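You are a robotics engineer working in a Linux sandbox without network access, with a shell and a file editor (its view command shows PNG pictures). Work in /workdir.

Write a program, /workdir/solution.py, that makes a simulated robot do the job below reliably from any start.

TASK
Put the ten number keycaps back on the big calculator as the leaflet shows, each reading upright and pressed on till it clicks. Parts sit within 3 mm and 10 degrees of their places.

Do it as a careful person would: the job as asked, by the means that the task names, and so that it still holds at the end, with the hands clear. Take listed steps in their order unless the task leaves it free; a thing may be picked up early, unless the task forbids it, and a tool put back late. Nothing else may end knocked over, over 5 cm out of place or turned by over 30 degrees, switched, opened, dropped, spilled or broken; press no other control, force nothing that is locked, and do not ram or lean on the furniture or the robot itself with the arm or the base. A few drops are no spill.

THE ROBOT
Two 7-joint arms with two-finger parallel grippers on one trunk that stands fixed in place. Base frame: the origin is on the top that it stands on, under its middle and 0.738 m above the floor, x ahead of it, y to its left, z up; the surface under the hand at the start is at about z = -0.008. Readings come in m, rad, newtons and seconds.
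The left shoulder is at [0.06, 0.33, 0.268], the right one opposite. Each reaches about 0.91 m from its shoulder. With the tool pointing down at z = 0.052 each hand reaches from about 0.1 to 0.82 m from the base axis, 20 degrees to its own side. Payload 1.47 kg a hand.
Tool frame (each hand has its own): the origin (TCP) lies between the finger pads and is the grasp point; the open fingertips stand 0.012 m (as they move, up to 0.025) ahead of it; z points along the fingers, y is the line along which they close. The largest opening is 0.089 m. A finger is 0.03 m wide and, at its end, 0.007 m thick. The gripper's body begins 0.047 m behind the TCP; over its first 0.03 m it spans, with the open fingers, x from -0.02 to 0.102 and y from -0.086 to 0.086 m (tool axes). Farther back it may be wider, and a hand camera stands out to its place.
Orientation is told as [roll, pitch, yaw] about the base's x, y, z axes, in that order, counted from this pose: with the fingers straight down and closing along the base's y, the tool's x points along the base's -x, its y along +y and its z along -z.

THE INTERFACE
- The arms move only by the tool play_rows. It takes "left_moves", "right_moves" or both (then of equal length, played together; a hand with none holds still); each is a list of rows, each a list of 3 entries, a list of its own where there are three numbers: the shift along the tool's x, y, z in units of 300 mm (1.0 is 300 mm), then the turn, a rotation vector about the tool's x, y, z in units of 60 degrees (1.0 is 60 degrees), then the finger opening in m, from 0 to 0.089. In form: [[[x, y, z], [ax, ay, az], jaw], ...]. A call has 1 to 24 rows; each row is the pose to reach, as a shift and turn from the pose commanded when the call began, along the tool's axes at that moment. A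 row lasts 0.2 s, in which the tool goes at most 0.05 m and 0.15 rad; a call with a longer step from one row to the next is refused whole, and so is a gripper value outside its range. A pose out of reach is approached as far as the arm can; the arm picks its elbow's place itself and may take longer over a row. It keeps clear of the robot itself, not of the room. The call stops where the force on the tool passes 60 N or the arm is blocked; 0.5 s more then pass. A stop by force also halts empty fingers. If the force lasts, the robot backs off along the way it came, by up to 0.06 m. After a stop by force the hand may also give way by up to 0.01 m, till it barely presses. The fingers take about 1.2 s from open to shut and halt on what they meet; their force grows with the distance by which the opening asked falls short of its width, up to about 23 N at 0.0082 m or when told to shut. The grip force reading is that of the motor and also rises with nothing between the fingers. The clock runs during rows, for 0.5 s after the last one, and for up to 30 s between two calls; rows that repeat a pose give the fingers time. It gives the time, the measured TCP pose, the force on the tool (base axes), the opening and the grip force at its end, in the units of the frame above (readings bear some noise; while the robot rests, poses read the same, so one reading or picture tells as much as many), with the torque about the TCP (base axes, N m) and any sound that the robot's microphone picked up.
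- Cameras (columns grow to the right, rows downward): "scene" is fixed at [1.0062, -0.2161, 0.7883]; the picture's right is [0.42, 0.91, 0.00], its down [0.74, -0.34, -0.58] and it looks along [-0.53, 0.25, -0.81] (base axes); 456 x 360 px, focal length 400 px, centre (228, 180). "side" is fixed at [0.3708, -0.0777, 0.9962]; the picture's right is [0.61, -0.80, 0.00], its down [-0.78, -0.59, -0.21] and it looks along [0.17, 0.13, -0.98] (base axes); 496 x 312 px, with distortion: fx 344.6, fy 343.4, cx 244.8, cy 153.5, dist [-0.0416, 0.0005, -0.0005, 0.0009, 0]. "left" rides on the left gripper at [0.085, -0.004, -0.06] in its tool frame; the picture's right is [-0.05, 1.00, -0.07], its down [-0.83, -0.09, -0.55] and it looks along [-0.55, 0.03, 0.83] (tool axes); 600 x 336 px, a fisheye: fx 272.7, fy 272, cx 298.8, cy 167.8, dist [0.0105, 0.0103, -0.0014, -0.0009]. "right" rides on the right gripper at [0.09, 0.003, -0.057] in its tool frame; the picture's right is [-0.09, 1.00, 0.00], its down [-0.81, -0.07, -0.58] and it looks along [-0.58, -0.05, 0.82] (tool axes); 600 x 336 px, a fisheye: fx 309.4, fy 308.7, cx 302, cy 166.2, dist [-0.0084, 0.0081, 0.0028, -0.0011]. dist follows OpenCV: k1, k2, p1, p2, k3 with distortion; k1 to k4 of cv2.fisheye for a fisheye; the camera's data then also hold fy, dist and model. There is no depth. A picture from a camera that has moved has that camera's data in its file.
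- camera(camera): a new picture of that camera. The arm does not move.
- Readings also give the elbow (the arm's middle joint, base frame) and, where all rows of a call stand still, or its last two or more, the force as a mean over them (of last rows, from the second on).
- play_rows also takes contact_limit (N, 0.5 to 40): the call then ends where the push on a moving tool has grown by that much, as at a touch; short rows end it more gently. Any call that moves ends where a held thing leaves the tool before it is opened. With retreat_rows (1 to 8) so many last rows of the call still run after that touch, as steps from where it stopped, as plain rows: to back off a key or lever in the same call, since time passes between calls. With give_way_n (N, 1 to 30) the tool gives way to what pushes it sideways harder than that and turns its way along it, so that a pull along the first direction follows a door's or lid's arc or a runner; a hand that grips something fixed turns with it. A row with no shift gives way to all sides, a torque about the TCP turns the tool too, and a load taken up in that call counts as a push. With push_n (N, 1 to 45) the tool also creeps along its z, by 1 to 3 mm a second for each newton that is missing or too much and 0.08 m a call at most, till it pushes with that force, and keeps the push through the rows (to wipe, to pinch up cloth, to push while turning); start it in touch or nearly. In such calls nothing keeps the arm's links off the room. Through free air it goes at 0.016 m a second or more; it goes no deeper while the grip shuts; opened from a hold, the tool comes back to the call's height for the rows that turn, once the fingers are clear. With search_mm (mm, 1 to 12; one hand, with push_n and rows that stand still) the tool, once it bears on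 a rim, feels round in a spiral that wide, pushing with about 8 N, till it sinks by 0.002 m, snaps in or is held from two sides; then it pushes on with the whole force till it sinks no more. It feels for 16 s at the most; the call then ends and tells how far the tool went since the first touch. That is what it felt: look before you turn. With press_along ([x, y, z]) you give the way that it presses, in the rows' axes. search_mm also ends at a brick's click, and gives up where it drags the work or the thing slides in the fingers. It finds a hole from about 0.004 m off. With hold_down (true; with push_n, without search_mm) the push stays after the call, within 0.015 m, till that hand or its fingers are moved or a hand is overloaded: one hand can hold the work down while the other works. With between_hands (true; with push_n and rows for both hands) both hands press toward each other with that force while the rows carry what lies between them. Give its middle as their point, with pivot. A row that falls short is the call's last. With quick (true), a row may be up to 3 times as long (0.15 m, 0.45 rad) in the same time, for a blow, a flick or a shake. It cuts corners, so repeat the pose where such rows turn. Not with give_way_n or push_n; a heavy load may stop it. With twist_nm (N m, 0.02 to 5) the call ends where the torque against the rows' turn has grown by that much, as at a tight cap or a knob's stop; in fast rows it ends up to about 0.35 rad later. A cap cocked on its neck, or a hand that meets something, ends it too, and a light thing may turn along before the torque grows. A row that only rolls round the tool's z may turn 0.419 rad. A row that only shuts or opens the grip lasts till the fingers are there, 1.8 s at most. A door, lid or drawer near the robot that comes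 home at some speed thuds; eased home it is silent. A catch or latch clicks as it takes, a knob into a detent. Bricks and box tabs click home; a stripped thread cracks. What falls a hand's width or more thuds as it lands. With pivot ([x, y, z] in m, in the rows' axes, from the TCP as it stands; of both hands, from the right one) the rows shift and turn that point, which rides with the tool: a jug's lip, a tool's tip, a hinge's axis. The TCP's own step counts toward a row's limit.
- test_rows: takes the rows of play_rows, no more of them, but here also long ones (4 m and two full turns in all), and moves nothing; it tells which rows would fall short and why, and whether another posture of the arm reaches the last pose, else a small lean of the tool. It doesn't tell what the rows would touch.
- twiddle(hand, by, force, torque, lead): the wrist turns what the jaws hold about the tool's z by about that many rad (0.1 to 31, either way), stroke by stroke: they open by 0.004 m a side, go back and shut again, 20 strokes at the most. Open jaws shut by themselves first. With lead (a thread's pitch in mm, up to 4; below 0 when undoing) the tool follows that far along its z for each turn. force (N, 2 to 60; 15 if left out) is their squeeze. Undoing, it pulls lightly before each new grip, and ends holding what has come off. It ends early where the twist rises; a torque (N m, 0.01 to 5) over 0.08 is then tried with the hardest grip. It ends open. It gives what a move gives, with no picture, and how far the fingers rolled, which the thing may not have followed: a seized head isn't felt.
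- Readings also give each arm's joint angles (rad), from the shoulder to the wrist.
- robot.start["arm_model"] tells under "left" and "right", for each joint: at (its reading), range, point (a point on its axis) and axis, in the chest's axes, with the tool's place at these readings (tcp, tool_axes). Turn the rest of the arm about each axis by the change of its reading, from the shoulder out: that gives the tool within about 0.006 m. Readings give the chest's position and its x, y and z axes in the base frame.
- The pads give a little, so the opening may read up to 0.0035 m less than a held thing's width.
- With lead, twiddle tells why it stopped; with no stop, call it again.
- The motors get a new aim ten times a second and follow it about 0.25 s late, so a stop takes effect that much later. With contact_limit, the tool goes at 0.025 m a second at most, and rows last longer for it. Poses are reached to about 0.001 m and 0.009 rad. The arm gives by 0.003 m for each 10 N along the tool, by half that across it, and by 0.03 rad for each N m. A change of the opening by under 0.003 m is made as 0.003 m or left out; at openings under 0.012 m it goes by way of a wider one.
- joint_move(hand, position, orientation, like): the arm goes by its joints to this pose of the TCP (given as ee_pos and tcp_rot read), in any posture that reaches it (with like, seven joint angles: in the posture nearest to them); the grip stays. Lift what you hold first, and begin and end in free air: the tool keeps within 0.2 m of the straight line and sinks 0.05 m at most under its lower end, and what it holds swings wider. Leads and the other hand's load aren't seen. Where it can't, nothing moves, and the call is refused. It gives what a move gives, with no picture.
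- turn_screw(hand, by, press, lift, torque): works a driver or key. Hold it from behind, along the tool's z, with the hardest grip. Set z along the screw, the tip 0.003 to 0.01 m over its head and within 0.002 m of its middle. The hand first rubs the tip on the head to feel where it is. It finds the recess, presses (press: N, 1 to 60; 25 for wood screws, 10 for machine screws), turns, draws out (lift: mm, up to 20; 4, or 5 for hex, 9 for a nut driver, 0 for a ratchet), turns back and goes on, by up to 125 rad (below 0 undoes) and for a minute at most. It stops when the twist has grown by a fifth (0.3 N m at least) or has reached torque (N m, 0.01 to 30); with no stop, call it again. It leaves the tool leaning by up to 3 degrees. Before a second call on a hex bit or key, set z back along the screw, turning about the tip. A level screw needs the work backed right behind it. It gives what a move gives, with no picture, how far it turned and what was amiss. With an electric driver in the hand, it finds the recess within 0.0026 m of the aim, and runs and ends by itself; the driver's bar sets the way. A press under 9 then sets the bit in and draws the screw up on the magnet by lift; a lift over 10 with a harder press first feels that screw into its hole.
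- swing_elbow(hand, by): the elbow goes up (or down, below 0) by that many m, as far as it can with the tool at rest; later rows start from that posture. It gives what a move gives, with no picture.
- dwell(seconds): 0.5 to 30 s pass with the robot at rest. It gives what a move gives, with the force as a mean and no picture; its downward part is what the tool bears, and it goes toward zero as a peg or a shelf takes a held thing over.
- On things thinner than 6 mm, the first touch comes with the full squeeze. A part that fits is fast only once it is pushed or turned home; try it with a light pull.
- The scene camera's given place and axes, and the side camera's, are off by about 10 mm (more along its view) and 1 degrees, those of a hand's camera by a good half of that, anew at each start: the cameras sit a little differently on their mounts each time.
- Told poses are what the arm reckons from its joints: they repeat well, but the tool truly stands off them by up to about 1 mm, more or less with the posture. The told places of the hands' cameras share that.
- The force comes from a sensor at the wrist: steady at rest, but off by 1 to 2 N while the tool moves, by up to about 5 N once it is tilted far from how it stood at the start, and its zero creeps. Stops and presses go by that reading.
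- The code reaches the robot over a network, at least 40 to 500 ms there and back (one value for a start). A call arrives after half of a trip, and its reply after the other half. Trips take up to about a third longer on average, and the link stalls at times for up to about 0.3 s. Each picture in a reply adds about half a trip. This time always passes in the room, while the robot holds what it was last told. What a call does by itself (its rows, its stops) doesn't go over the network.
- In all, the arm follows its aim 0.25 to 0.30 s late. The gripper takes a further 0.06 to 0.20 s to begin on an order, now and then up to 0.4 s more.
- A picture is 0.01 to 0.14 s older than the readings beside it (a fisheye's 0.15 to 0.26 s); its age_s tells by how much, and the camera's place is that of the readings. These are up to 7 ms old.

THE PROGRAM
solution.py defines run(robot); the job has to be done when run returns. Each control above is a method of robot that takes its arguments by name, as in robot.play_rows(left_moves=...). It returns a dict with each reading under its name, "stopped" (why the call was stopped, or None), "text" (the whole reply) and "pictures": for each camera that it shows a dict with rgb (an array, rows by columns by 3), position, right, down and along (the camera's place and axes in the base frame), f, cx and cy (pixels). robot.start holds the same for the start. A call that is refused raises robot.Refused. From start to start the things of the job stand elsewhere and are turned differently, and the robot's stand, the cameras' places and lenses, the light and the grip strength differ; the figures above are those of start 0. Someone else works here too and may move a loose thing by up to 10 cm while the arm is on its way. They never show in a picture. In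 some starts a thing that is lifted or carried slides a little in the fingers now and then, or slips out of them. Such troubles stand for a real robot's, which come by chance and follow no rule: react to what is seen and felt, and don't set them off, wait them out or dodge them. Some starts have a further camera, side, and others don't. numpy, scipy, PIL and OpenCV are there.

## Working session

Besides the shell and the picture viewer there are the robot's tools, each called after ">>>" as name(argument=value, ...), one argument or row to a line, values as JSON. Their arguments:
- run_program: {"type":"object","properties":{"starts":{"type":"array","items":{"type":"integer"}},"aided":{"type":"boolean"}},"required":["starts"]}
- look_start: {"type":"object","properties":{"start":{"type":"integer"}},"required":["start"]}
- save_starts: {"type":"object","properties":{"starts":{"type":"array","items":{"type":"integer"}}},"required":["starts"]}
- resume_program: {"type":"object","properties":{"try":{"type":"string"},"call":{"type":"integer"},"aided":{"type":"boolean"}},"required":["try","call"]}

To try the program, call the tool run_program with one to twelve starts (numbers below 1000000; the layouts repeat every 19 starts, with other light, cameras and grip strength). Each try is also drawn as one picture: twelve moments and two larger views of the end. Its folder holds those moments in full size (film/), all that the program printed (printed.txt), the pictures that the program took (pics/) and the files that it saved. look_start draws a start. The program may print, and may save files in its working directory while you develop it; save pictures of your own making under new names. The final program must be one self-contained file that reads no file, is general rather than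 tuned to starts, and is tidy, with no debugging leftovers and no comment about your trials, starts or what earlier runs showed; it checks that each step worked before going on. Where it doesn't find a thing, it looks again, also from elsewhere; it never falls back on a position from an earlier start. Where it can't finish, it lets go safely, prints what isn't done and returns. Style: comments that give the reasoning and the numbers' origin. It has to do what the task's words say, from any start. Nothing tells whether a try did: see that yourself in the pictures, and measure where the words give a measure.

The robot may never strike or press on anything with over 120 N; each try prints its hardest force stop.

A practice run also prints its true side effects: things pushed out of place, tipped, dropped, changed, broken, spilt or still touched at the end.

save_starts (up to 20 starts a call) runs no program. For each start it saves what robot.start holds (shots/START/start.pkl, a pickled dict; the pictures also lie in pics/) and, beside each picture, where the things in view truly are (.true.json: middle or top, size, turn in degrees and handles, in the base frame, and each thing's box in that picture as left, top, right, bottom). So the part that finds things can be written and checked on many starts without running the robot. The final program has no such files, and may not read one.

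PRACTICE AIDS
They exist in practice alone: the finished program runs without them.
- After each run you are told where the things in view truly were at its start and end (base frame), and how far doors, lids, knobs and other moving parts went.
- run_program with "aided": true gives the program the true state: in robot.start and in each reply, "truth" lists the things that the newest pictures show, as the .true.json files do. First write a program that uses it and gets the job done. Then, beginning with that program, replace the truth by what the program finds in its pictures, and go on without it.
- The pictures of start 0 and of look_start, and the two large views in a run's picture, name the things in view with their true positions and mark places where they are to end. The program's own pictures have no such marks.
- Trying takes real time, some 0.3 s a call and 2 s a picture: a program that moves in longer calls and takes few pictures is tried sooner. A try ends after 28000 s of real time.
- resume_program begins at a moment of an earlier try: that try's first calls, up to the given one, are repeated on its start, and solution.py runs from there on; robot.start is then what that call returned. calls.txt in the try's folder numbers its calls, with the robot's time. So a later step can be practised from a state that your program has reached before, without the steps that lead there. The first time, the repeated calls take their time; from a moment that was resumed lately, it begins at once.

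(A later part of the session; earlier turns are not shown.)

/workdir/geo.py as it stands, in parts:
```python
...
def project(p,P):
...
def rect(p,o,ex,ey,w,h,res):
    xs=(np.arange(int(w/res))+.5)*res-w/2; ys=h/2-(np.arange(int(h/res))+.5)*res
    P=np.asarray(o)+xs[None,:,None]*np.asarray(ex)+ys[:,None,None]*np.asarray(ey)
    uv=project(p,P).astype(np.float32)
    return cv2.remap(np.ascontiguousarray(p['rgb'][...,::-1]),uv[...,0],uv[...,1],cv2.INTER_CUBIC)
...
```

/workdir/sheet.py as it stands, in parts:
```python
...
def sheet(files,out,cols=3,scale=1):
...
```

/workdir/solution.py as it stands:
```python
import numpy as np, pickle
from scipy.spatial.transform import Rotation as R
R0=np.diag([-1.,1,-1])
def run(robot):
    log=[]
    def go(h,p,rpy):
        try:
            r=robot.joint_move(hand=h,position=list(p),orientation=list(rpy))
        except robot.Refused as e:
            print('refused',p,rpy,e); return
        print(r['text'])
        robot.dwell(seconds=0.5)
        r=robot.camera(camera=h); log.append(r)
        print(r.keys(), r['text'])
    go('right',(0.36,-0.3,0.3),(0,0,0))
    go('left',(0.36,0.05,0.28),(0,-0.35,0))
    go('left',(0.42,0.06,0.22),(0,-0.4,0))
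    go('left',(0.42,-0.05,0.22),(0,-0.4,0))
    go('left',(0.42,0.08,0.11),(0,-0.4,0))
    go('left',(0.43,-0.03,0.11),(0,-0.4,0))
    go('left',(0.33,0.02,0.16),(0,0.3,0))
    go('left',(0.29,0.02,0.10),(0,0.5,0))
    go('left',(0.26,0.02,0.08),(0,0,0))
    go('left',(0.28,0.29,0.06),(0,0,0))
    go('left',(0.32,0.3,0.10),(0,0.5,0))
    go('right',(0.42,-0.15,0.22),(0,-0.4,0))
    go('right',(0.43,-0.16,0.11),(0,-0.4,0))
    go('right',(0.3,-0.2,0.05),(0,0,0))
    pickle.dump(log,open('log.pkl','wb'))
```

View /workdir/v/a.png

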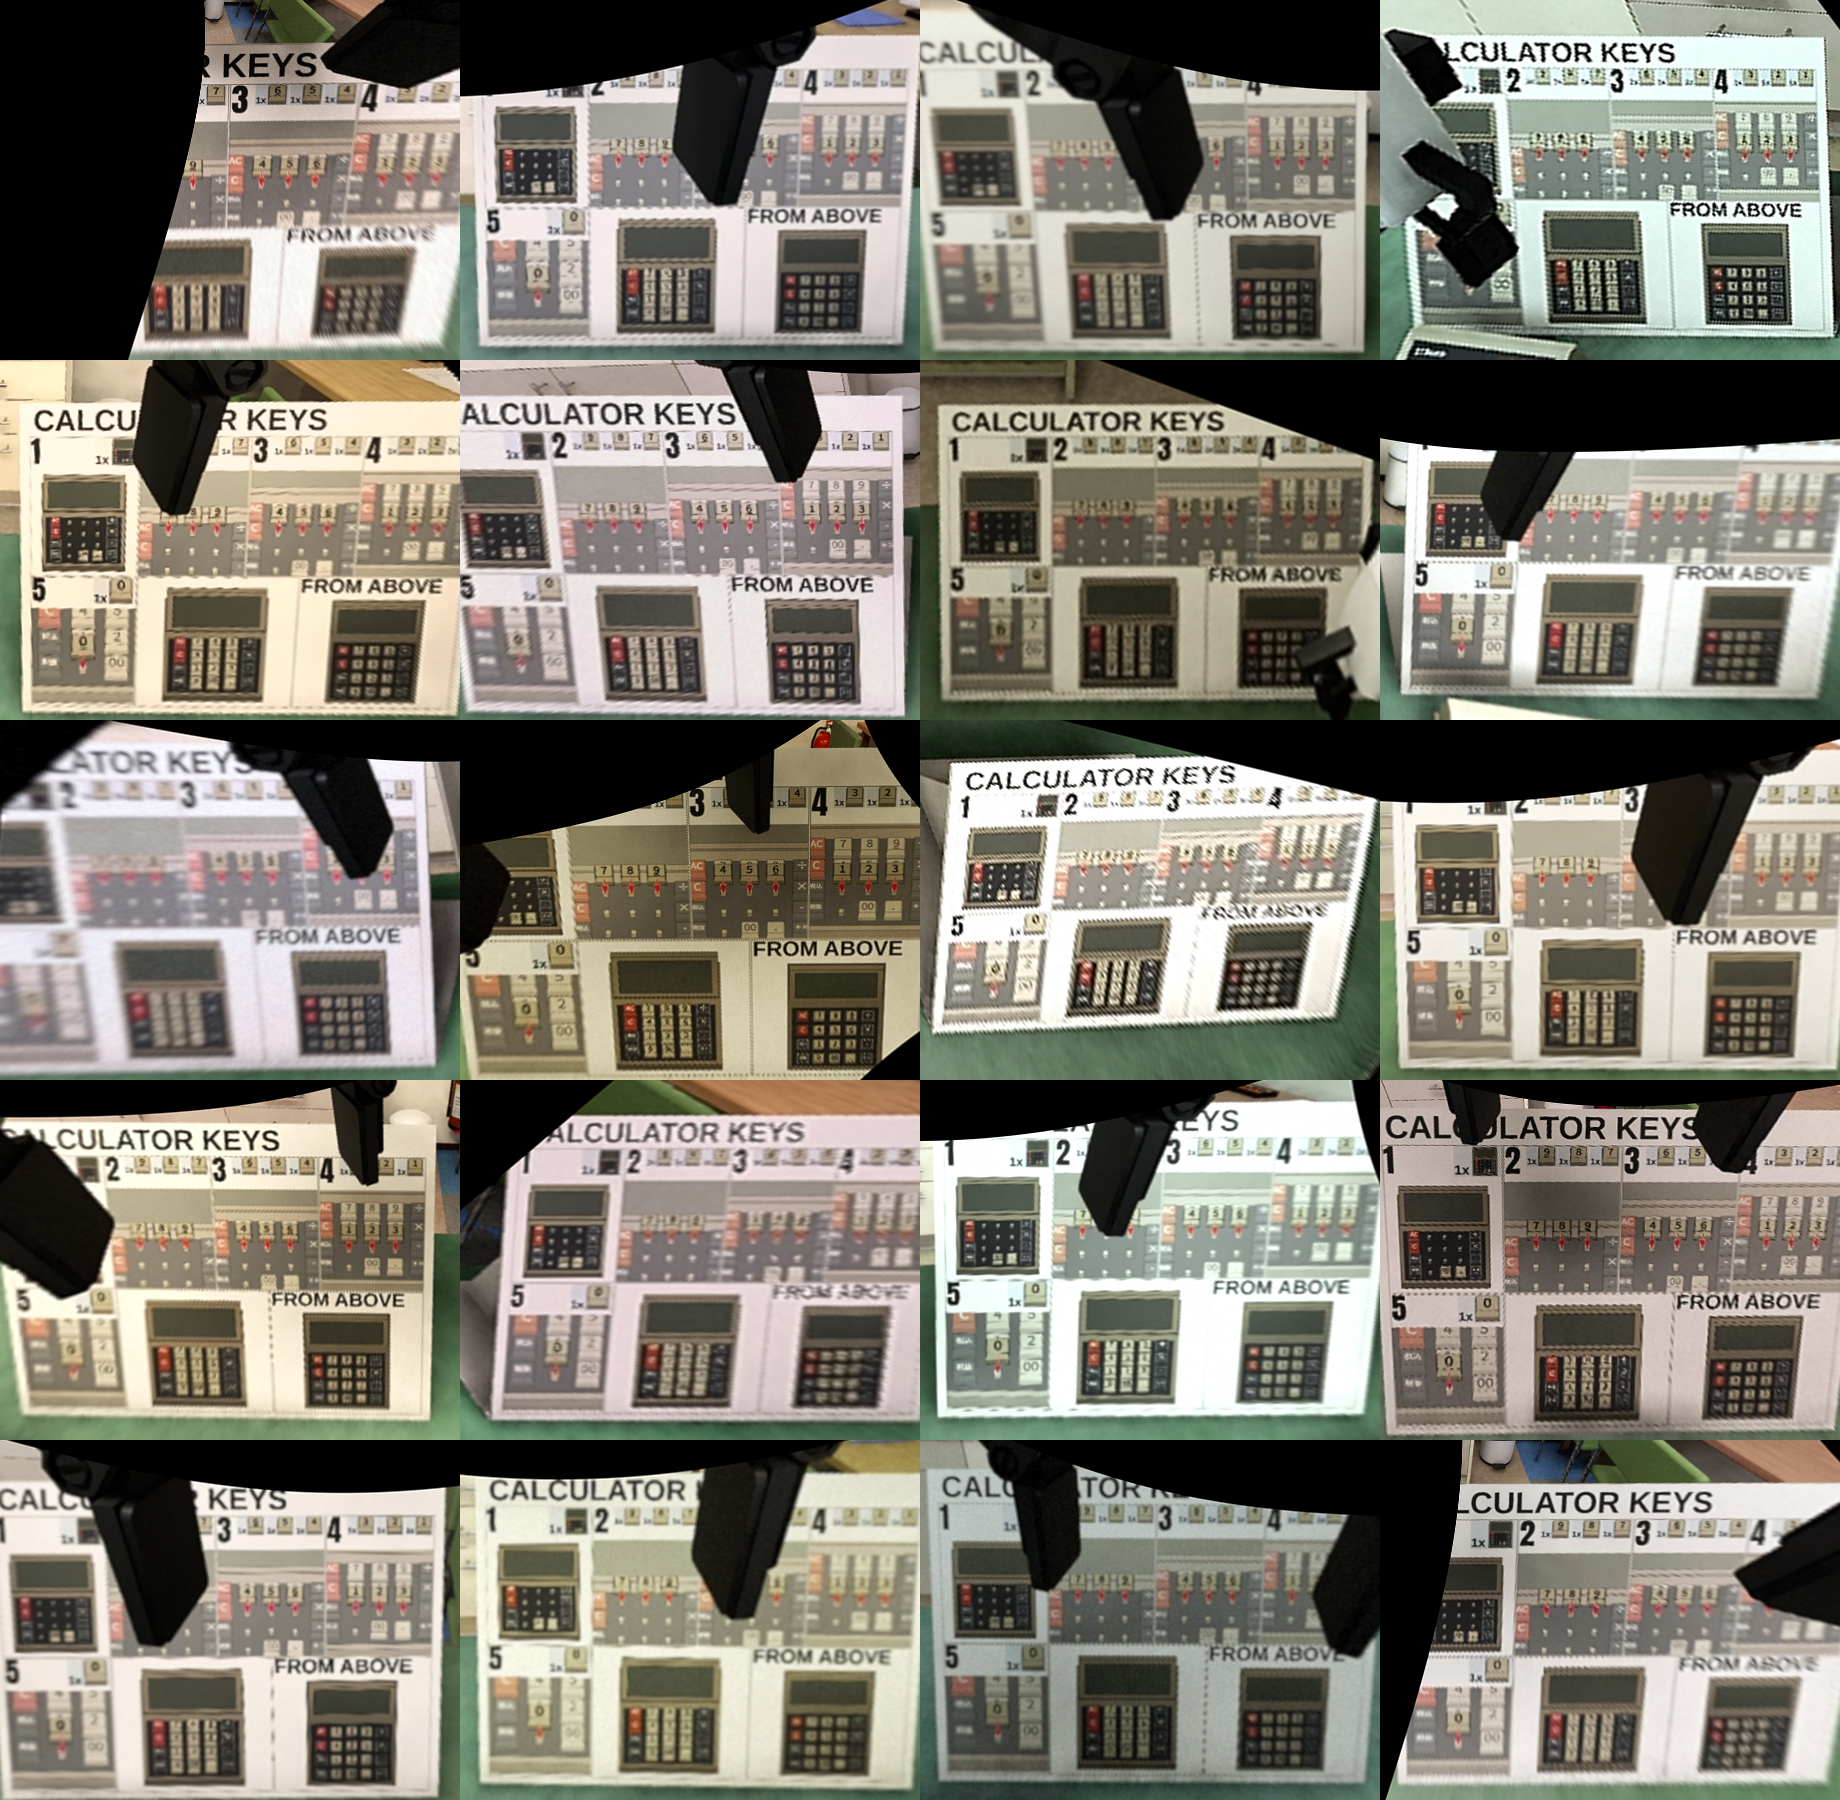

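View /workdir/v/b.png

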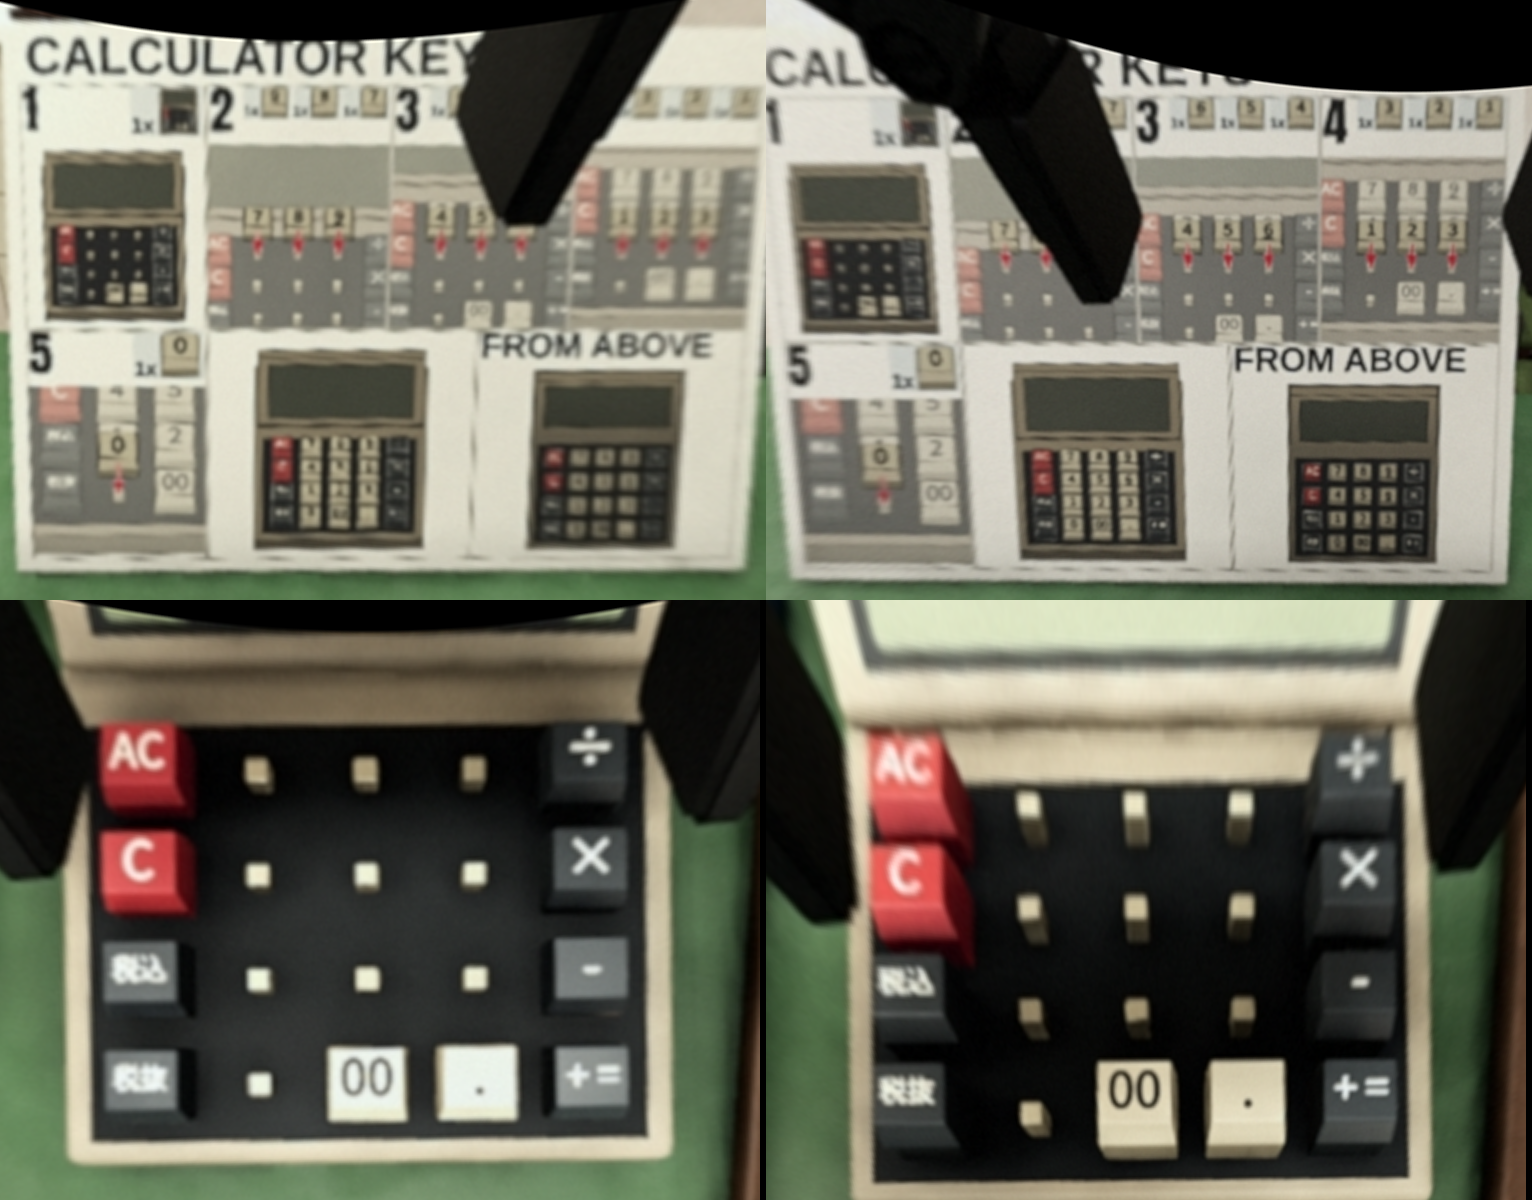

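View /workdir/v/c.png

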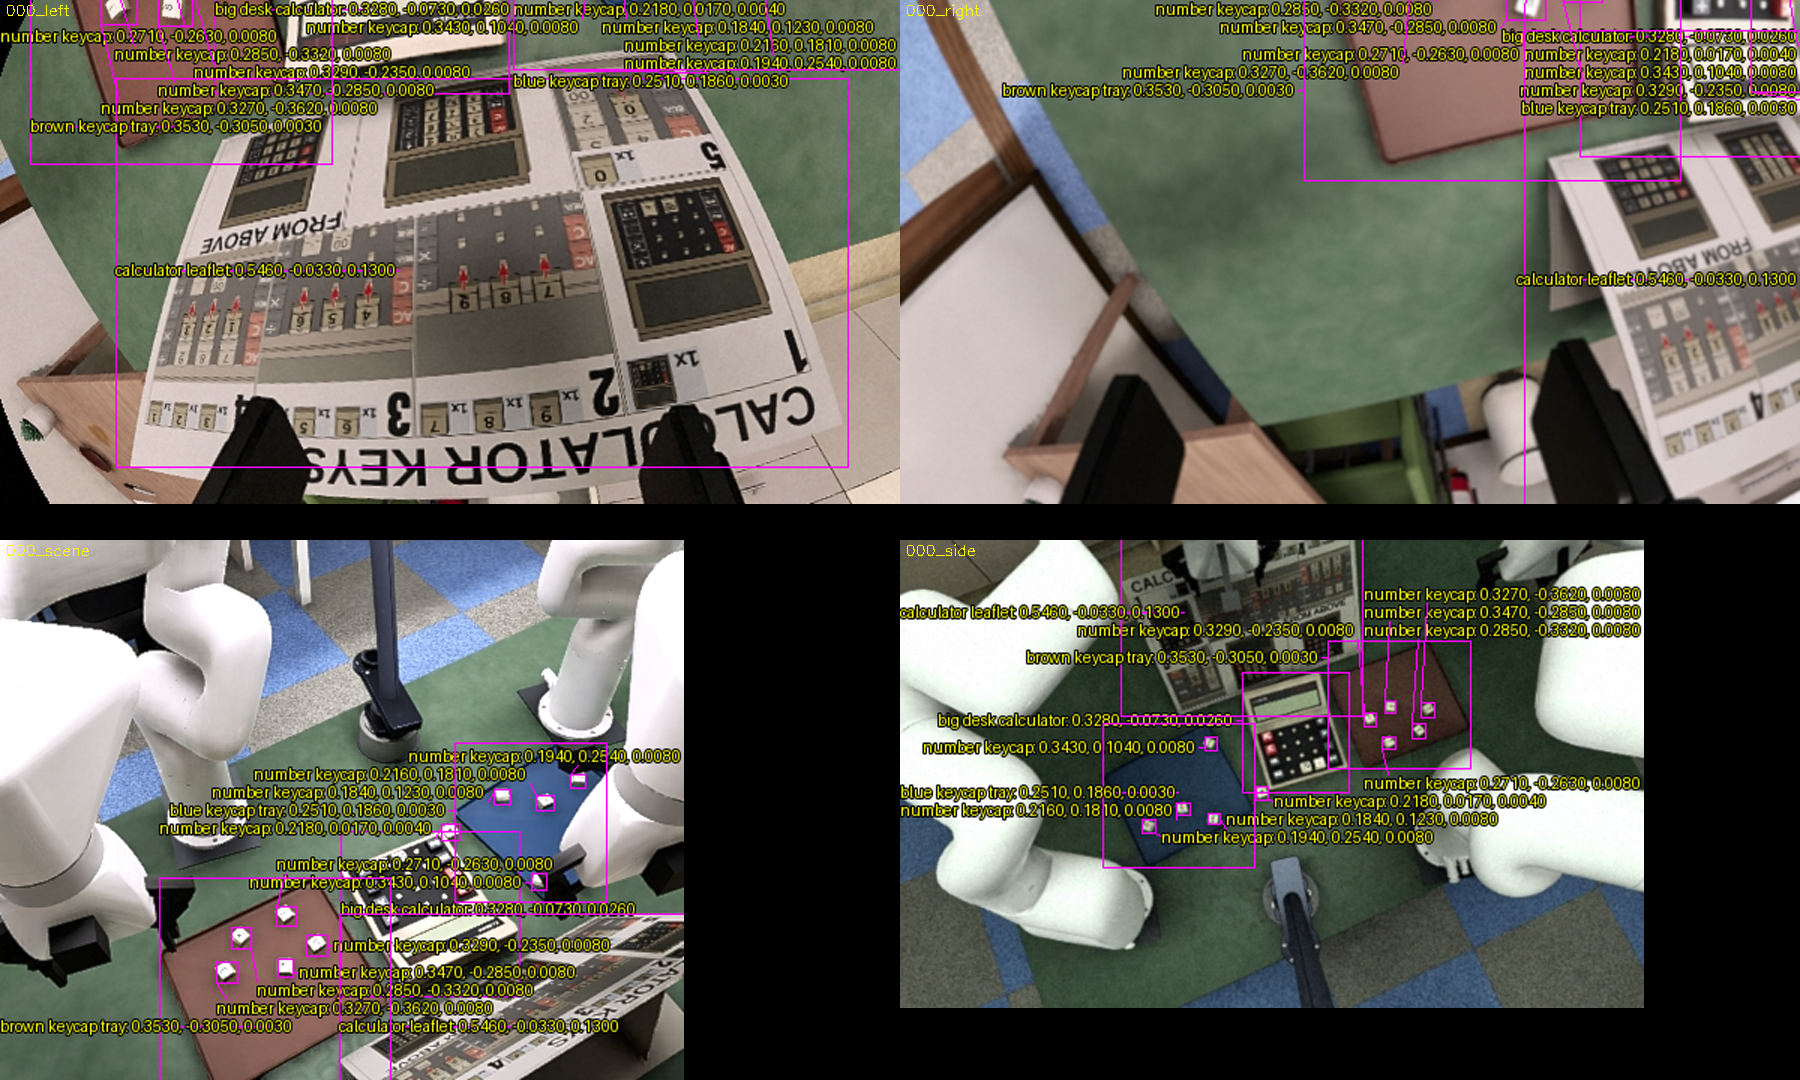

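```bash
cd /workdir; cat > base.py <<'E'
import numpy as np, pickle, cv2
from scipy.spatial.transform import Rotation as Rot
R0=np.diag([-1.,1,-1])
def Rz(a): return Rot.from_euler('z',a).as_matrix()
def Ry(a): return Rot.from_euler('y',a).as_matrix()
def down(yaw,pitch=0): return Rz(yaw)@Ry(pitch)@R0
class A:
    def __init__(s,robot,h,log):
        s.r=robot;s.h=h;s.st=robot.start;s.jaw=0.089;s.log=log
    def pose(s):
        return np.array(s.st[s.h+'_ee_pos']),Rot.from_euler('xyz',s.st[s.h+'_tcp_rot']).as_matrix()@R0
    def show(s,tag=''):
        t=s.st;h=s.h
        ex=[l for l in t['text'].split('\n') if not l.startswith(('left_','right_','chest','time_s'))]
        print(tag,t['time_s'],t[h+'_ee_pos'],t[h+'_tcp_rot'],'F',t[h+'_ft_force'],t[h+'_ft_torque'],'w',t[h+'_grip_width'],t[h+'_grasp_force'],t['stopped'],ex,list(t['pictures']))
    def rows(s,rows,**k):
        s.st=s.r.play_rows(**{s.h+'_moves':rows},**k)
    def move(s,p=None,R=None,jaw=None,step=.045,hold=0,tag='',**k):
        p0,Q=s.pose()
        if jaw is not None: s.jaw=jaw
        d=np.zeros(3) if p is None else Q.T@(np.array(p)-p0); w=np.zeros(3) if R is None else Rot.from_matrix(Q.T@R).as_rotvec()
        n=max(1,int(np.ceil(max(np.linalg.norm(d)/step,np.linalg.norm(w)/.14))))
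        rows=[[list(d*i/n/.3),list(w*i/n/np.radians(60)),s.jaw] for i in range(1,n+1)]
        rows+=[rows[-1]]*hold
        s.rows(rows[:24],**k)
        if n>24 and not s.st['stopped']: return s.move(p,R,jaw,step,hold,tag,**k)
        if tag: s.show(tag)
    def err(s,p,R):
        p0,Q=s.pose(); return np.round((p0-p)*1000,1),np.round(Rot.from_matrix(Q@R.T).as_rotvec()*1000)
    def jm(s,p,R,**k):
        s.st=s.r.joint_move(hand=s.h,position=list(p),orientation=list(Rot.from_matrix(R@R0).as_euler('xyz')),**k)
    def pic(s,tag=''):
        r=s.r.camera(camera=s.h); p=r['pictures'][s.h]; p['tcp']=s.pose(); p['tag']=tag; p['truth']=r.get('truth'); p['hand']=s.h; p['q']=s.st[s.h+'_joint angles']; p['w']=s.st[s.h+'_grip_width']
        s.log.append(p); return p
    def view(s,target,yaw,pitch,dist):
        R=down(yaw,pitch); ax=np.array([-.45,0,.893]); c=np.array([.088,0,-.058])
        return np.array(target)-R@(c+ax*dist),R
E
cat base.py > solution.py; cat >> solution.py <<'E'
def run(robot):
    log=[]; a=A(robot,'left',log)
    C=np.array([0.328,-0.073,0.035])+Rz(np.radians(-84))@[0,-0.035,0]
    a.move([.35,0.0,.31],tag='first'); print(a.st['text'], a.st.keys())
    for yaw,pit,d in [(0,.45,.2),(0,0,.15),(1,.0,.15),(1.5,.45,.17),(2.2,0,.15),(3.1,0,.15),(4,0.3,.16),(4.7,0,.15)]:
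        p,R=a.view(C,yaw,pit,d); a.move(p,R,hold=1,tag='v'); print(a.err(p,R),a.st['left_joint angles'])
        q=a.pic('cal'); p0,Q=a.pose(); print(Q.T@(q['position']-p0),Q.T@q['along'])
    a.move([.25,0,.15],down(2.5));a.move([.25,0,.15],down(0.5))
    for yaw,pit,d in [(0.5,.45,.13),(1.5,0,.15),(0,0,.15)]:
        p,R=a.view([.218,.017,.01],yaw,pit,d); p[2]=max(p[2],.07); a.move(p,R,hold=1,tag='u'); a.pic('under')
    print(robot.test_rows(left_moves=[[[0,0,0],[0,0,1],.05],[[0,0,0],[0,0,2],.05],[[0,1,0],[0,0,0],.05],[[-3,0,0],[0,0,0],.05]]))
    p=np.array([.42,.33,.05]);R=down(0.8)
    a.move([.3,0.1,.15],R);a.move([.38,0.3,.15],R);a.move(p,R); print(a.err(p,R))
    for i in range(4):
        a.move(p,R); print('corr',a.err(p,R))
    for i in range(3):
        a.move(); print('still',a.err(p,R))
    for w in (.089,.06,.04,.03,.018,0):
        a.move(jaw=w,tag='jaw'); a.move([.42,.33,.03],R); a.pic('tips')
        a.move([.42,.33,0.0],R,step=.0013,contact_limit=3,tag='touch'); a.move(hold=2,tag='  rest'); a.move([.42,.33,.03],R)
    a.move([.42,.33,.1],R,jaw=.06)
    for t in ([0.343, 0.104, 0.012],):
      for yaw,pit,d in [(0.8,.45,.13),(0,0,.13),(1.57,0,.13)]:
        p,R=a.view(t,yaw,pit,d); p[2]=max(p[2],.05); a.move(p+[0,0,.05],R);a.move(p,R,hold=1,tag='c'); a.pic('cap')
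    pickle.dump(log,open('log.pkl','wb'))
E
```

```text
(no output)
```

>>> run_program(
  starts=[15],
  aided=true,
)

```text
start 15: the program ran to its end; ended at 104 s after 82 calls; force stops 0; side effects: none; picture: runs/004_start15/film.png
truly, at the start (base frame, m): big desk calculator middle [0.328, -0.073, 0.026], turned -84.0 degrees; number keycap middle [0.218, 0.017, 0.004], turned -83.0 degrees; number keycap middle [0.184, 0.123, 0.008], turned 73.0 degrees; number keycap middle [0.343, 0.104, 0.008], turned 50.0 degrees; number keycap middle [0.216, 0.181, 0.008], turned -84.0 degrees; number keycap middle [0.194, 0.254, 0.008], turned -30.0 degrees; number keycap middle [0.271, -0.263, 0.008], turned -159.0 degrees; number keycap middle [0.285, -0.332, 0.008], turned 28.0 degrees; number keycap middle [0.329, -0.235, 0.008], turned -73.0 degrees; number keycap middle [0.347, -0.285, 0.008], turned 162.0 degrees; number keycap middle [0.327, -0.362, 0.008], turned -161.0 degrees; calculator leaflet middle [0.546, -0.033, 0.13], turned -81.0 degrees; brown keycap tray middle [0.353, -0.305, 0.003], turned -80.0 degrees; blue keycap tray middle [0.251, 0.186, 0.003], turned -72.0 degrees
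truly, at the end (base frame, m): big desk calculator middle [0.328, -0.073, 0.026], turned -84.0 degrees; number keycap middle [0.218, 0.017, 0.004], turned -83.0 degrees; number keycap middle [0.184, 0.123, 0.008], turned 73.0 degrees; number keycap middle [0.343, 0.104, 0.008], turned 50.0 degrees; number keycap middle [0.216, 0.181, 0.008], turned -84.0 degrees; number keycap middle [0.194, 0.254, 0.008], turned -30.0 degrees; number keycap middle [0.271, -0.263, 0.008], turned -159.0 degrees; number keycap middle [0.285, -0.332, 0.008], turned 28.0 degrees; number keycap middle [0.329, -0.235, 0.008], turned -73.0 degrees; number keycap middle [0.347, -0.285, 0.008], turned 162.0 degrees; number keycap middle [0.327, -0.362, 0.008], turned -161.0 degrees; blue keycap tray middle [0.251, 0.186, 0.003], turned -72.0 degrees; calculator leaflet middle [0.546, -0.033, 0.13], turned -81.0 degrees; brown keycap tray middle [0.353, -0.305, 0.003], turned -80.0 degrees
 row's line, as far along as the tool got"] []
  rest 75.0 [0.4202, 0.3303, 0.0228] [0.0, 0.0, 0.798] F [-0.5, -0.3, 0.8] [0.05, -0.08, 0.0] w 0.0301 0.1 None ["left joints allow a turn about the tool's z of: [0.698, -6.109]"] []
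jaw 77.2 [0.4197, 0.3304, 0.0291] [0.0, 0.0, 0.798] F [-0.2, 0.1, 0.0] [-0.01, -0.03, -0.01] w 0.018 0.1 None ["left joints allow a turn about the tool's z of: [0.698, -6.109]"] []
touch 80.6 [0.4205, 0.33, 0.023] [0.0, 0.0, 0.798] F [-0.3, 0.1, 0.5] [-0.02, -0.04, -0.01] w 0.018 0.0 stopped in row 9 (left hand): the force on the tool changed by as much as was asked; the commanded pose now lies on the row's line, as far along as the tool got ["left joints allow a turn about the tool's z of: [0.698, -6.109]", "stopped in row 9 (left hand): the force on the tool changed by as much as was asked; the commanded pose now lies on the row's line, as far along as the tool got"] []
  rest 81.9 [0.4205, 0.33, 0.023] [0.0, 0.0, 0.798] F [-0.3, 0.1, 0.3] [-0.02, -0.03, -0.01] w 0.018 0.1 None ["left joints allow a turn about the tool's z of: [0.698, -6.109]"] []
jaw 84.0 [0.4201, 0.3294, 0.0297] [0.0, 0.0, 0.807] F [-0.3, -0.4, 0.6] [0.06, -0.05, -0.01] w 0.0 17.6 None ["left joints allow a turn about the tool's z of: [0.698, -6.109]"] []
touch 87.4 [0.4195, 0.3303, 0.0219] [0.0, 0.0, 0.798] F [-0.3, 0.2, 0.7] [-0.05, -0.05, -0.01] w 0.0 18.0 stopped in row 9 (left hand): the force on the tool changed by as much as was asked; the commanded pose now lies on the row's line, as far along as the tool got ["left joints allow a turn about the tool's z of: [0.698, -6.109]", "stopped in row 9 (left hand): the force on the tool changed by as much as was asked; the commanded pose now lies on the row's line, as far along as the tool got"] []
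  rest 88.7 [0.4195, 0.3303, 0.0219] [0.0, 0.0, 0.798] F [-0.1, 0.3, 0.6] [-0.05, -0.04, -0.01] w 0.0 17.4 None ["left joints allow a turn about the tool's z of: [0.698, -6.109]"] []
c 95.3 [0.3778, 0.1403, 0.0521] [0.003, 0.454, 0.805] F [-0.3, 0.2, 0.2] [-0.03, -0.05, 0.01] w 0.0595 0.2 None ["left joints allow a turn about the tool's z of: [0.524, -5.76]"] []
c 98.8 [0.3722, 0.1038, 0.07] [0.002, -0.002, 0.0] F [-0.6, 0.1, 0.3] [-0.01, -0.1, 0.0] w 0.0595 0.1 None ["left joints allow a turn about the tool's z of: [0.524, -5.585]"] []
c 103.3 [0.3429, 0.1337, 0.0704] [0.002, 0.002, 1.567] F [-0.4, 0.0, 0.2] [0.0, -0.07, -0.01] w 0.0595 0.1 None ["left joints allow a turn about the tool's z of: [2.094, -4.014]"] []
```

```bash
cd /workdir; grep -v "^left_\|^right_\|^chest" runs/004_start15/printed.txt | sed "s/left joints allow a turn about the tool's z of//; s/the force on the tool changed.*//" | cut -c1-900 | grep -v "^jaw\|^c \|^u "; python3 -c "
import pickle;from sheet import *
L=pickle.load(open('runs/004_start15/log.pkl','rb'))
f=lambda p:p['rgb'][...,::-1].copy()
up=lambda p:cv2.resize(f(p)[110:222,215:415],None,fx=3,fy=3,interpolation=cv2.INTER_CUBIC)
sheet([f(L[i]) for i in (0,4,5)]+[up(L[i]) for i in (8,9,10)]+[f(L[i]) for i in (13,15,16)]+[up(L[i]) for i in (17,18,19)],'v/a.png',3,.8)"
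```

```text
first 1.6 [0.3499, -0.0002, 0.3096] [0.0, -0.002, -0.002] F [-0.2, -0.3, 0.3] [0.04, -0.02, -0.01] w 0.0887 0.1 None [": [0.698, -6.283]"] []
time_s: 1.6
: [0.698, -6.283]
v 3.6 [0.3435, -0.0765, 0.1445] [0.002, 0.45, 0.005] F [-0.3, -0.4, 0.0] [0.06, -0.04, -0.03] w 0.0887 0.0 None [": [1.571, -5.585]"] []
(array([-0.3,  0.2,  0. ]), array([2., 0., 4.])) [0.447, 0.44, 0.435, 1.754, 0.166, 1.286, -2.339]
[ 0.09317392  0.00530908 -0.05981817] [-0.45648489 -0.04620029  0.88862877]
v 5.5 [0.3134, -0.0767, 0.1116] [-0.002, -0.002, -0.003] F [0.0, 0.1, 0.4] [0.0, 0.0, 0.0] w 0.0887 0.1 None [": [1.047, -5.236]"] []
(array([-0.3, -0. ,  0.7]), array([-2., -2., -3.])) [0.6, 0.204, 0.424, 2.169, -0.12, 0.785, -2.044]
[ 0.0927987   0.00570189 -0.05969724] [-0.45647002 -0.04624836  0.88860899]
v 8.2 [0.3044, -0.059, 0.1104] [0.002, 0.002, 1.0] F [0.1, -0.3, 0.3] [0.05, 0.01, 0.0] w 0.0887 0.0 None [": [1.92, -4.189]"] []
(array([ 0.1,  0.4, -0.5]), array([-1.,  3., -0.])) [0.667, 0.141, 0.346, 2.246, -0.065, 0.764, -1.084]
[ 0.09273044  0.00554106 -0.0597037 ] [-0.45813439 -0.04566179  0.88779596]
v 10.2 [0.2971, -0.0261, 0.1145] [0.003, 0.45, 1.503] F [-0.2, 0.1, 0.3] [0.01, -0.04, 0.01] w 0.0887 0.0 None [": [1.571, -4.538]"] []
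(array([ 0.3, -0.5,  0. ]), array([0., 3., 2.])) [0.62, -0.091, 0.323, 2.597, 0.874, 0.414, -1.468]
[ 0.09287261  0.00538301 -0.05962517] [-0.4584899  -0.04534841  0.88750776]
v 12.4 [0.2812, -0.0598, 0.1112] [0.0, 0.005, 2.201] F [-0.3, 0.1, 0.3] [-0.01, -0.04, -0.01] w 0.0887 0.1 None [": [3.84, -2.793]"] []
(array([0.1, 0.3, 0.3]), array([-4., -3.,  1.])) [0.592, 0.106, 0.468, 2.293, -0.073, 0.749, 0.168]
[ 0.09289995  0.00540917 -0.05973625] [-0.45889919 -0.0479213   0.8872166 ]
v 14.8 [0.2721, -0.0761, 0.1108] [-0.005, -0.002, 3.1] F [0.0, -0.1, 0.2] [0.02, 0.01, -0.01] w 0.0887 0.0 None [": [4.712, -1.92]"] []
(array([-0.6, -0.3, -0.1]), array([ 5.,  2., -0.])) [0.681, 0.145, 0.414, 2.244, -0.086, 0.773, 1.11]
[ 0.0928921   0.00524035 -0.05941285] [-0.45924979 -0.04904238  0.88697657]
v 17.3 [0.2677, -0.1073, 0.1115] [0.004, 0.302, -2.283] F [0.1, -0.4, 0.1] [0.05, 0.02, 0.02] w 0.0887 0.0 None [": [5.76, -0.698]"] []
(array([ 0.9, -0.1,  0.1]), array([-1., -4., -1.])) [0.951, 0.316, 0.307, 1.993, -0.412, 1.044, 2.353]
[ 0.09272211  0.00557117 -0.05959801] [-0.45845163 -0.04961188  0.88731673]
v 19.5 [0.2931, -0.0975, 0.1106] [-0.005, -0.001, -1.581] F [-0.2, 0.1, 0.3] [-0.02, -0.03, 0.0] w 0.0887 0.1 None [": [6.283, -0.349]"] []
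(array([ 0.2, -0.3, -0.3]), array([-1.,  5.,  2.])) [0.827, 0.218, 0.25, 2.138, -0.066, 0.792, 2.679]
[ 0.09300398  0.00545269 -0.05962104] [-0.45828192 -0.04898071  0.88751472]
{'stopped': None, 'text': 'left hand would fall short: row 2, 4 (row 2: joint 2, 7 at its end (1 is at the shoulder); short by 0.001 m and 0.14 rad; no clear posture reaches the last pose from here)', 'left hand would fall short': 'row 2, 4 (row 2: joint 2, 7 at its end (1 is at the shoulder); short by 0.001 m and 0.14 rad; no clear posture reaches the last pose from here)', 'truth': [{'name': 'big desk calculator', 'centre': [0.328, -0.073, 0.026], 'size': [0.171, 0.206, 0.058], 'yaw': -84.0, 'tilt': 0, 'foot_top_z': [-0.002, 0.055]}, {'name': 'number keycap', 'centre': [0.218, 0.017, 0.004], 'size': [0.021, 0.02, 0.013], 'yaw': -83.0, 'tilt': 180, 'foot_top_z': [-0.002, 0.011]}, {'name': 'number keycap', 'centre': [0.184, 0.123, 0.008], 'size': [0.021, 0.02, 0.013], 'yaw': 73.0, 'tilt': 0, 'foot_top_z': [0.001, 0.015]}, {'name': 'number keycap', 'centre': [0.343, 0.104, 0.008], 'size':
(array([ 0.3, -0.1,  0.2]), array([ 1.,  4., -7.]))
corr (array([-0.1,  0. ,  0.2]), array([-1., -6.,  3.]))
corr (array([ 0. , -0.1, -0.8]), array([1., 1., 1.]))
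corr (array([ 0. , -0.4,  0.2]), array([1., 1., 3.]))
corr (array([0.5, 1.2, 0.2]), array([ 1.,  1., -6.]))
still (array([0.5, 1.1, 0.2]), array([ 1.,  1., -8.]))
still (array([0.5, 1.1, 0.2]), array([ 1.,  1., -6.]))
still (array([0.5, 1.1, 0.2]), array([ 1.,  1., -6.]))
touch 52.5 [0.4196, 0.3296, 0.0099] [-0.002, 0.0, 0.801] F [-0.3, 0.4, 1.3] [-0.04, 0.02, -0.01] w 0.0887 0.1 stopped in row 18 (left hand): 
  rest 53.8 [0.4196, 0.3296, 0.0099] [-0.004, 0.0, 0.801] F [-0.3, 0.4, 1.0] [-0.04, 0.0, -0.01] w 0.0887 0.1 None [": [0.698, -6.283]"] []
touch 60.0 [0.4198, 0.3302, 0.0187] [0.0, 0.0, 0.798] F [-0.4, 0.1, 0.5] [-0.05, -0.06, -0.01] w 0.0601 0.2 stopped in row 11 (left hand): 
  rest 61.2 [0.4198, 0.3302, 0.0187] [0.0, 0.0, 0.798] F [-0.2, 0.2, 0.5] [-0.04, -0.04, 0.0] w 0.0601 0.7 None [": [0.698, -6.283]"] []
touch 66.9 [0.4196, 0.3305, 0.0218] [0.0, 0.0, 0.798] F [-0.3, -0.2, 0.4] [0.02, -0.05, -0.01] w 0.04 0.0 stopped in row 8 (left hand): 
  rest 68.2 [0.4196, 0.3305, 0.0218] [0.0, 0.0, 0.798] F [-0.2, -0.1, 0.3] [0.01, -0.04, 0.0] w 0.04 0.0 None [": [0.698, -6.109]"] []
touch 73.8 [0.4202, 0.3303, 0.0227] [0.0, 0.0, 0.798] F [-0.5, -0.2, 1.1] [0.03, -0.08, -0.01] w 0.0301 0.1 stopped in row 9 (left hand): 
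  rest 75.0 [0.4202, 0.3303, 0.0228] [0.0, 0.0, 0.798] F [-0.5, -0.3, 0.8] [0.05, -0.08, 0.0] w 0.0301 0.1 None [": [0.698, -6.109]"] []
touch 80.6 [0.4205, 0.33, 0.023] [0.0, 0.0, 0.798] F [-0.3, 0.1, 0.5] [-0.02, -0.04, -0.01] w 0.018 0.0 stopped in row 9 (left hand): 
  rest 81.9 [0.4205, 0.33, 0.023] [0.0, 0.0, 0.798] F [-0.3, 0.1, 0.3] [-0.02, -0.03, -0.01] w 0.018 0.1 None [": [0.698, -6.109]"] []
touch 87.4 [0.4195, 0.3303, 0.0219] [0.0, 0.0, 0.798] F [-0.3, 0.2, 0.7] [-0.05, -0.05, -0.01] w 0.0 18.0 stopped in row 9 (left hand): 
  rest 88.7 [0.4195, 0.3303, 0.0219] [0.0, 0.0, 0.798] F [-0.1, 0.3, 0.6] [-0.05, -0.04, -0.01] w 0.0 17.4 None [": [0.698, -6.109]"] []
```

View /workdir/v/a.png

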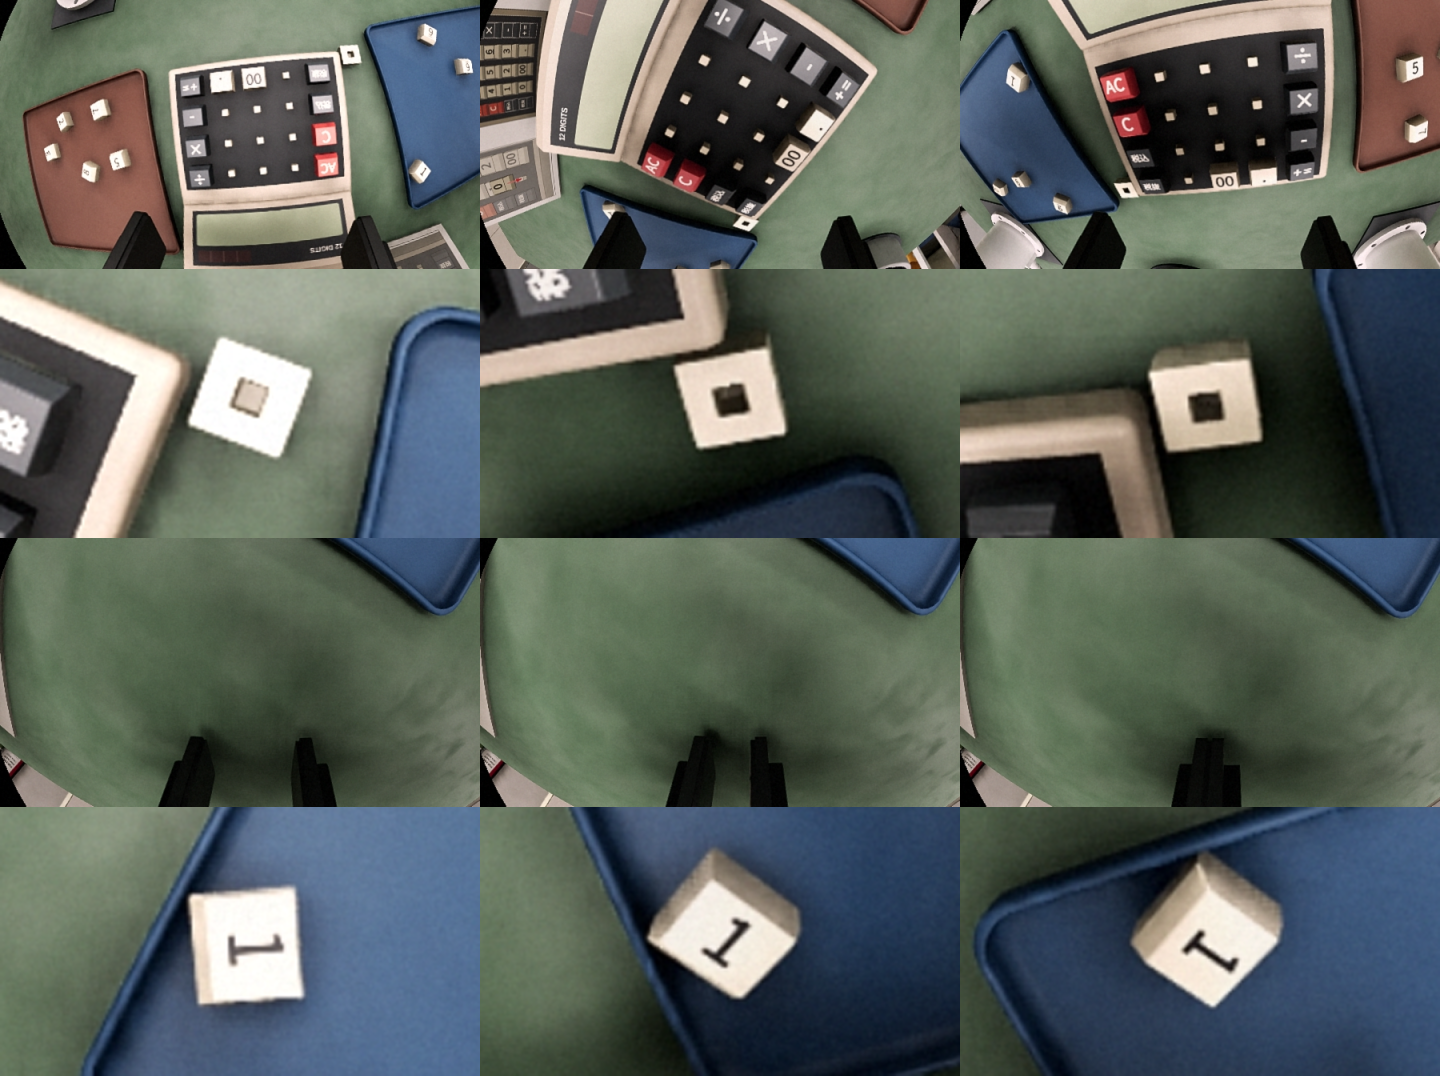

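```bash
cd /workdir; cat > t2.py <<'E'
from geo import *; from sheet import sheet
from scipy.optimize import least_squares
from scipy import ndimage as ndi
L=pickle.load(open('runs/004_start15/log.pkl','rb'))
G=np.array([(c,r) for r in (3,2,1) for c in (-1,0,1)]+[(-1,0)],float)
def stems(c): # x,y,z,yaw,px,py
    return np.array(c[:3])+np.c_[G[:,0]*c[4],(G[:,1]-1.5)*c[5],0*G[:,0]]@Rz(c[3]).T
def fix(p,e):
    M=np.array([p['right'],p['down'],p['along']]).T; q=dict(p)
    q['position']=p['position']+M@e[:3]; M=M@Rot.from_rotvec(e[3:6]).as_matrix()
    q['right'],q['down'],q['along']=M.T
    if len(e)>6: q['f']=p['f']*(1+e[6]);q['fy']=p['fy']*(1+e[6])
    return q
def blob(p,uv,r=11):
    g=p['rgb'].astype(np.float32).mean(-1)
    for it in range(2):
        u,v=np.round(uv).astype(int); w=g[v-r:v+r+1,u-r:u+r+1]
        bg=np.percentile(w,30); top=w[r-6:r+7,r-6:r+7].max()
        m=np.clip((w-bg-.12*(top-bg))/(.2*(top-bg)),0,1)
        lab,n=ndi.label(m>0); cs=np.array(ndi.center_of_mass(m,lab,range(1,n+1)))
        k=np.argmin(np.linalg.norm(cs-r,axis=1)); uv=np.array([u,v])+cs[k][::-1]-r
    return uv
C=np.array([0.328,-0.073,0.033])+Rz(np.radians(-84))@[0,-0.039,0]
c0=np.r_[C,np.radians(-84),.0278,.0266]
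if __name__=='__main__':
  x=np.r_[c0,np.zeros(6)]
  P=L[:8]
  for it in range(4):
    if it==3: x=np.r_[x,0]
    obs=[np.array([blob(p,uv) for uv in project(fix(p,x[6:]),stems(x[:6]))]) for p in P]
    f=lambda x:np.concatenate([(project(fix(p,x[6:]),stems(x[:6]))-o).ravel() for p,o in zip(P,obs)])
    s=least_squares(f,x,loss='soft_l1',x_scale=1e-3); x=s.x
    r=f(x).reshape(8,10,2)
    if it>1: print(np.round(x*1000,2),r.std(),'\n',np.round(r.mean(1),2).T,np.round(r.std(1).mean(-1),2))
    if it==2: np.save('x15.npy',x)
  x=np.load('x15.npy');R=Rz(x[3])
  print(R.T@(x[:3]-[0.328,-0.073,-.002]))
  # height of legends by photo-consistency
  for name,(cx,cy) in dict(z00=(0,0),C=(-2,2),X=(2,2),AC=(-2,3),pe=(2,0)).items():
    best=[]
    for dz in np.arange(0.004,0.02,.00025):
        ims=np.array([rect(fix(p,x[6:]),x[:3]+R@[cx*x[4],(cy-1.5)*x[5]+.002,dz],R[:,0],R[:,1],.014,.012,.0003).mean(-1) for p in P])
        ims-=ims.mean((1,2),keepdims=True); ims/=ims.std((1,2),keepdims=True)
        best.append((ims.mean(0).std(),dz))
    print(name,max(best))
  dz=max(best)[1]
  ims=[np.median([rect(fix(p,x[6:]),x[:3]+[0,0,z],R[:,0],R[:,1],.16,.12,.0002) for p in P],0).astype(np.uint8) for z in (dz,)]
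  ims.append(np.vstack([np.hstack([rect(fix(p,x[6:]),c,Rz(np.radians(y))[:,0],Rz(np.radians(y))[:,1],.03,.03,.0001) for p in PP]) for PP,c,y in ((L[8:11],[.218,.017,.011],-83),(L[17:20],[.343,.104,.0145],50))]))
  sheet(ims,'v/a.png',2)
E
python3 t2.py
```

```text
[  288.5    -76.29    23.01 -1465.99    29.7     28.66     2.75    -4.19
     8.06   -16.72    -7.5    -11.45] 0.4620815250926906 
 [[ 0.09 -0.17  0.03  0.05  0.32  0.2  -0.27 -0.24]
 [ 0.02  0.34  0.15  0.17 -0.14 -0.63 -0.27  0.31]] [0.12 0.44 0.38 0.19 0.36 0.45 0.2  0.46]
[  288.59   -76.3     23.12 -1464.87    29.12    28.1      2.65    -4.27
     8.05   -17.5     -6.85   -12.43    18.94] 0.4574906310914829 
 [[ 0.11 -0.18  0.    0.05  0.34  0.21 -0.31 -0.22]
 [-0.01  0.35  0.14  0.19 -0.14 -0.64 -0.26  0.3 ]] [0.12 0.44 0.38 0.19 0.35 0.43 0.19 0.45]
[-0.00085838 -0.03962591  0.02500801]
z00 (np.float64(0.9244122843496745), np.float64(0.008250000000000004))
C (np.float64(0.9402083022042419), np.float64(0.008750000000000004))
X (np.float64(0.9313815504571578), np.float64(0.008500000000000004))
AC (np.float64(0.9127983521218667), np.float64(0.008750000000000004))
pe (np.float64(0.8688762269028228), np.float64(0.008750000000000004))
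```

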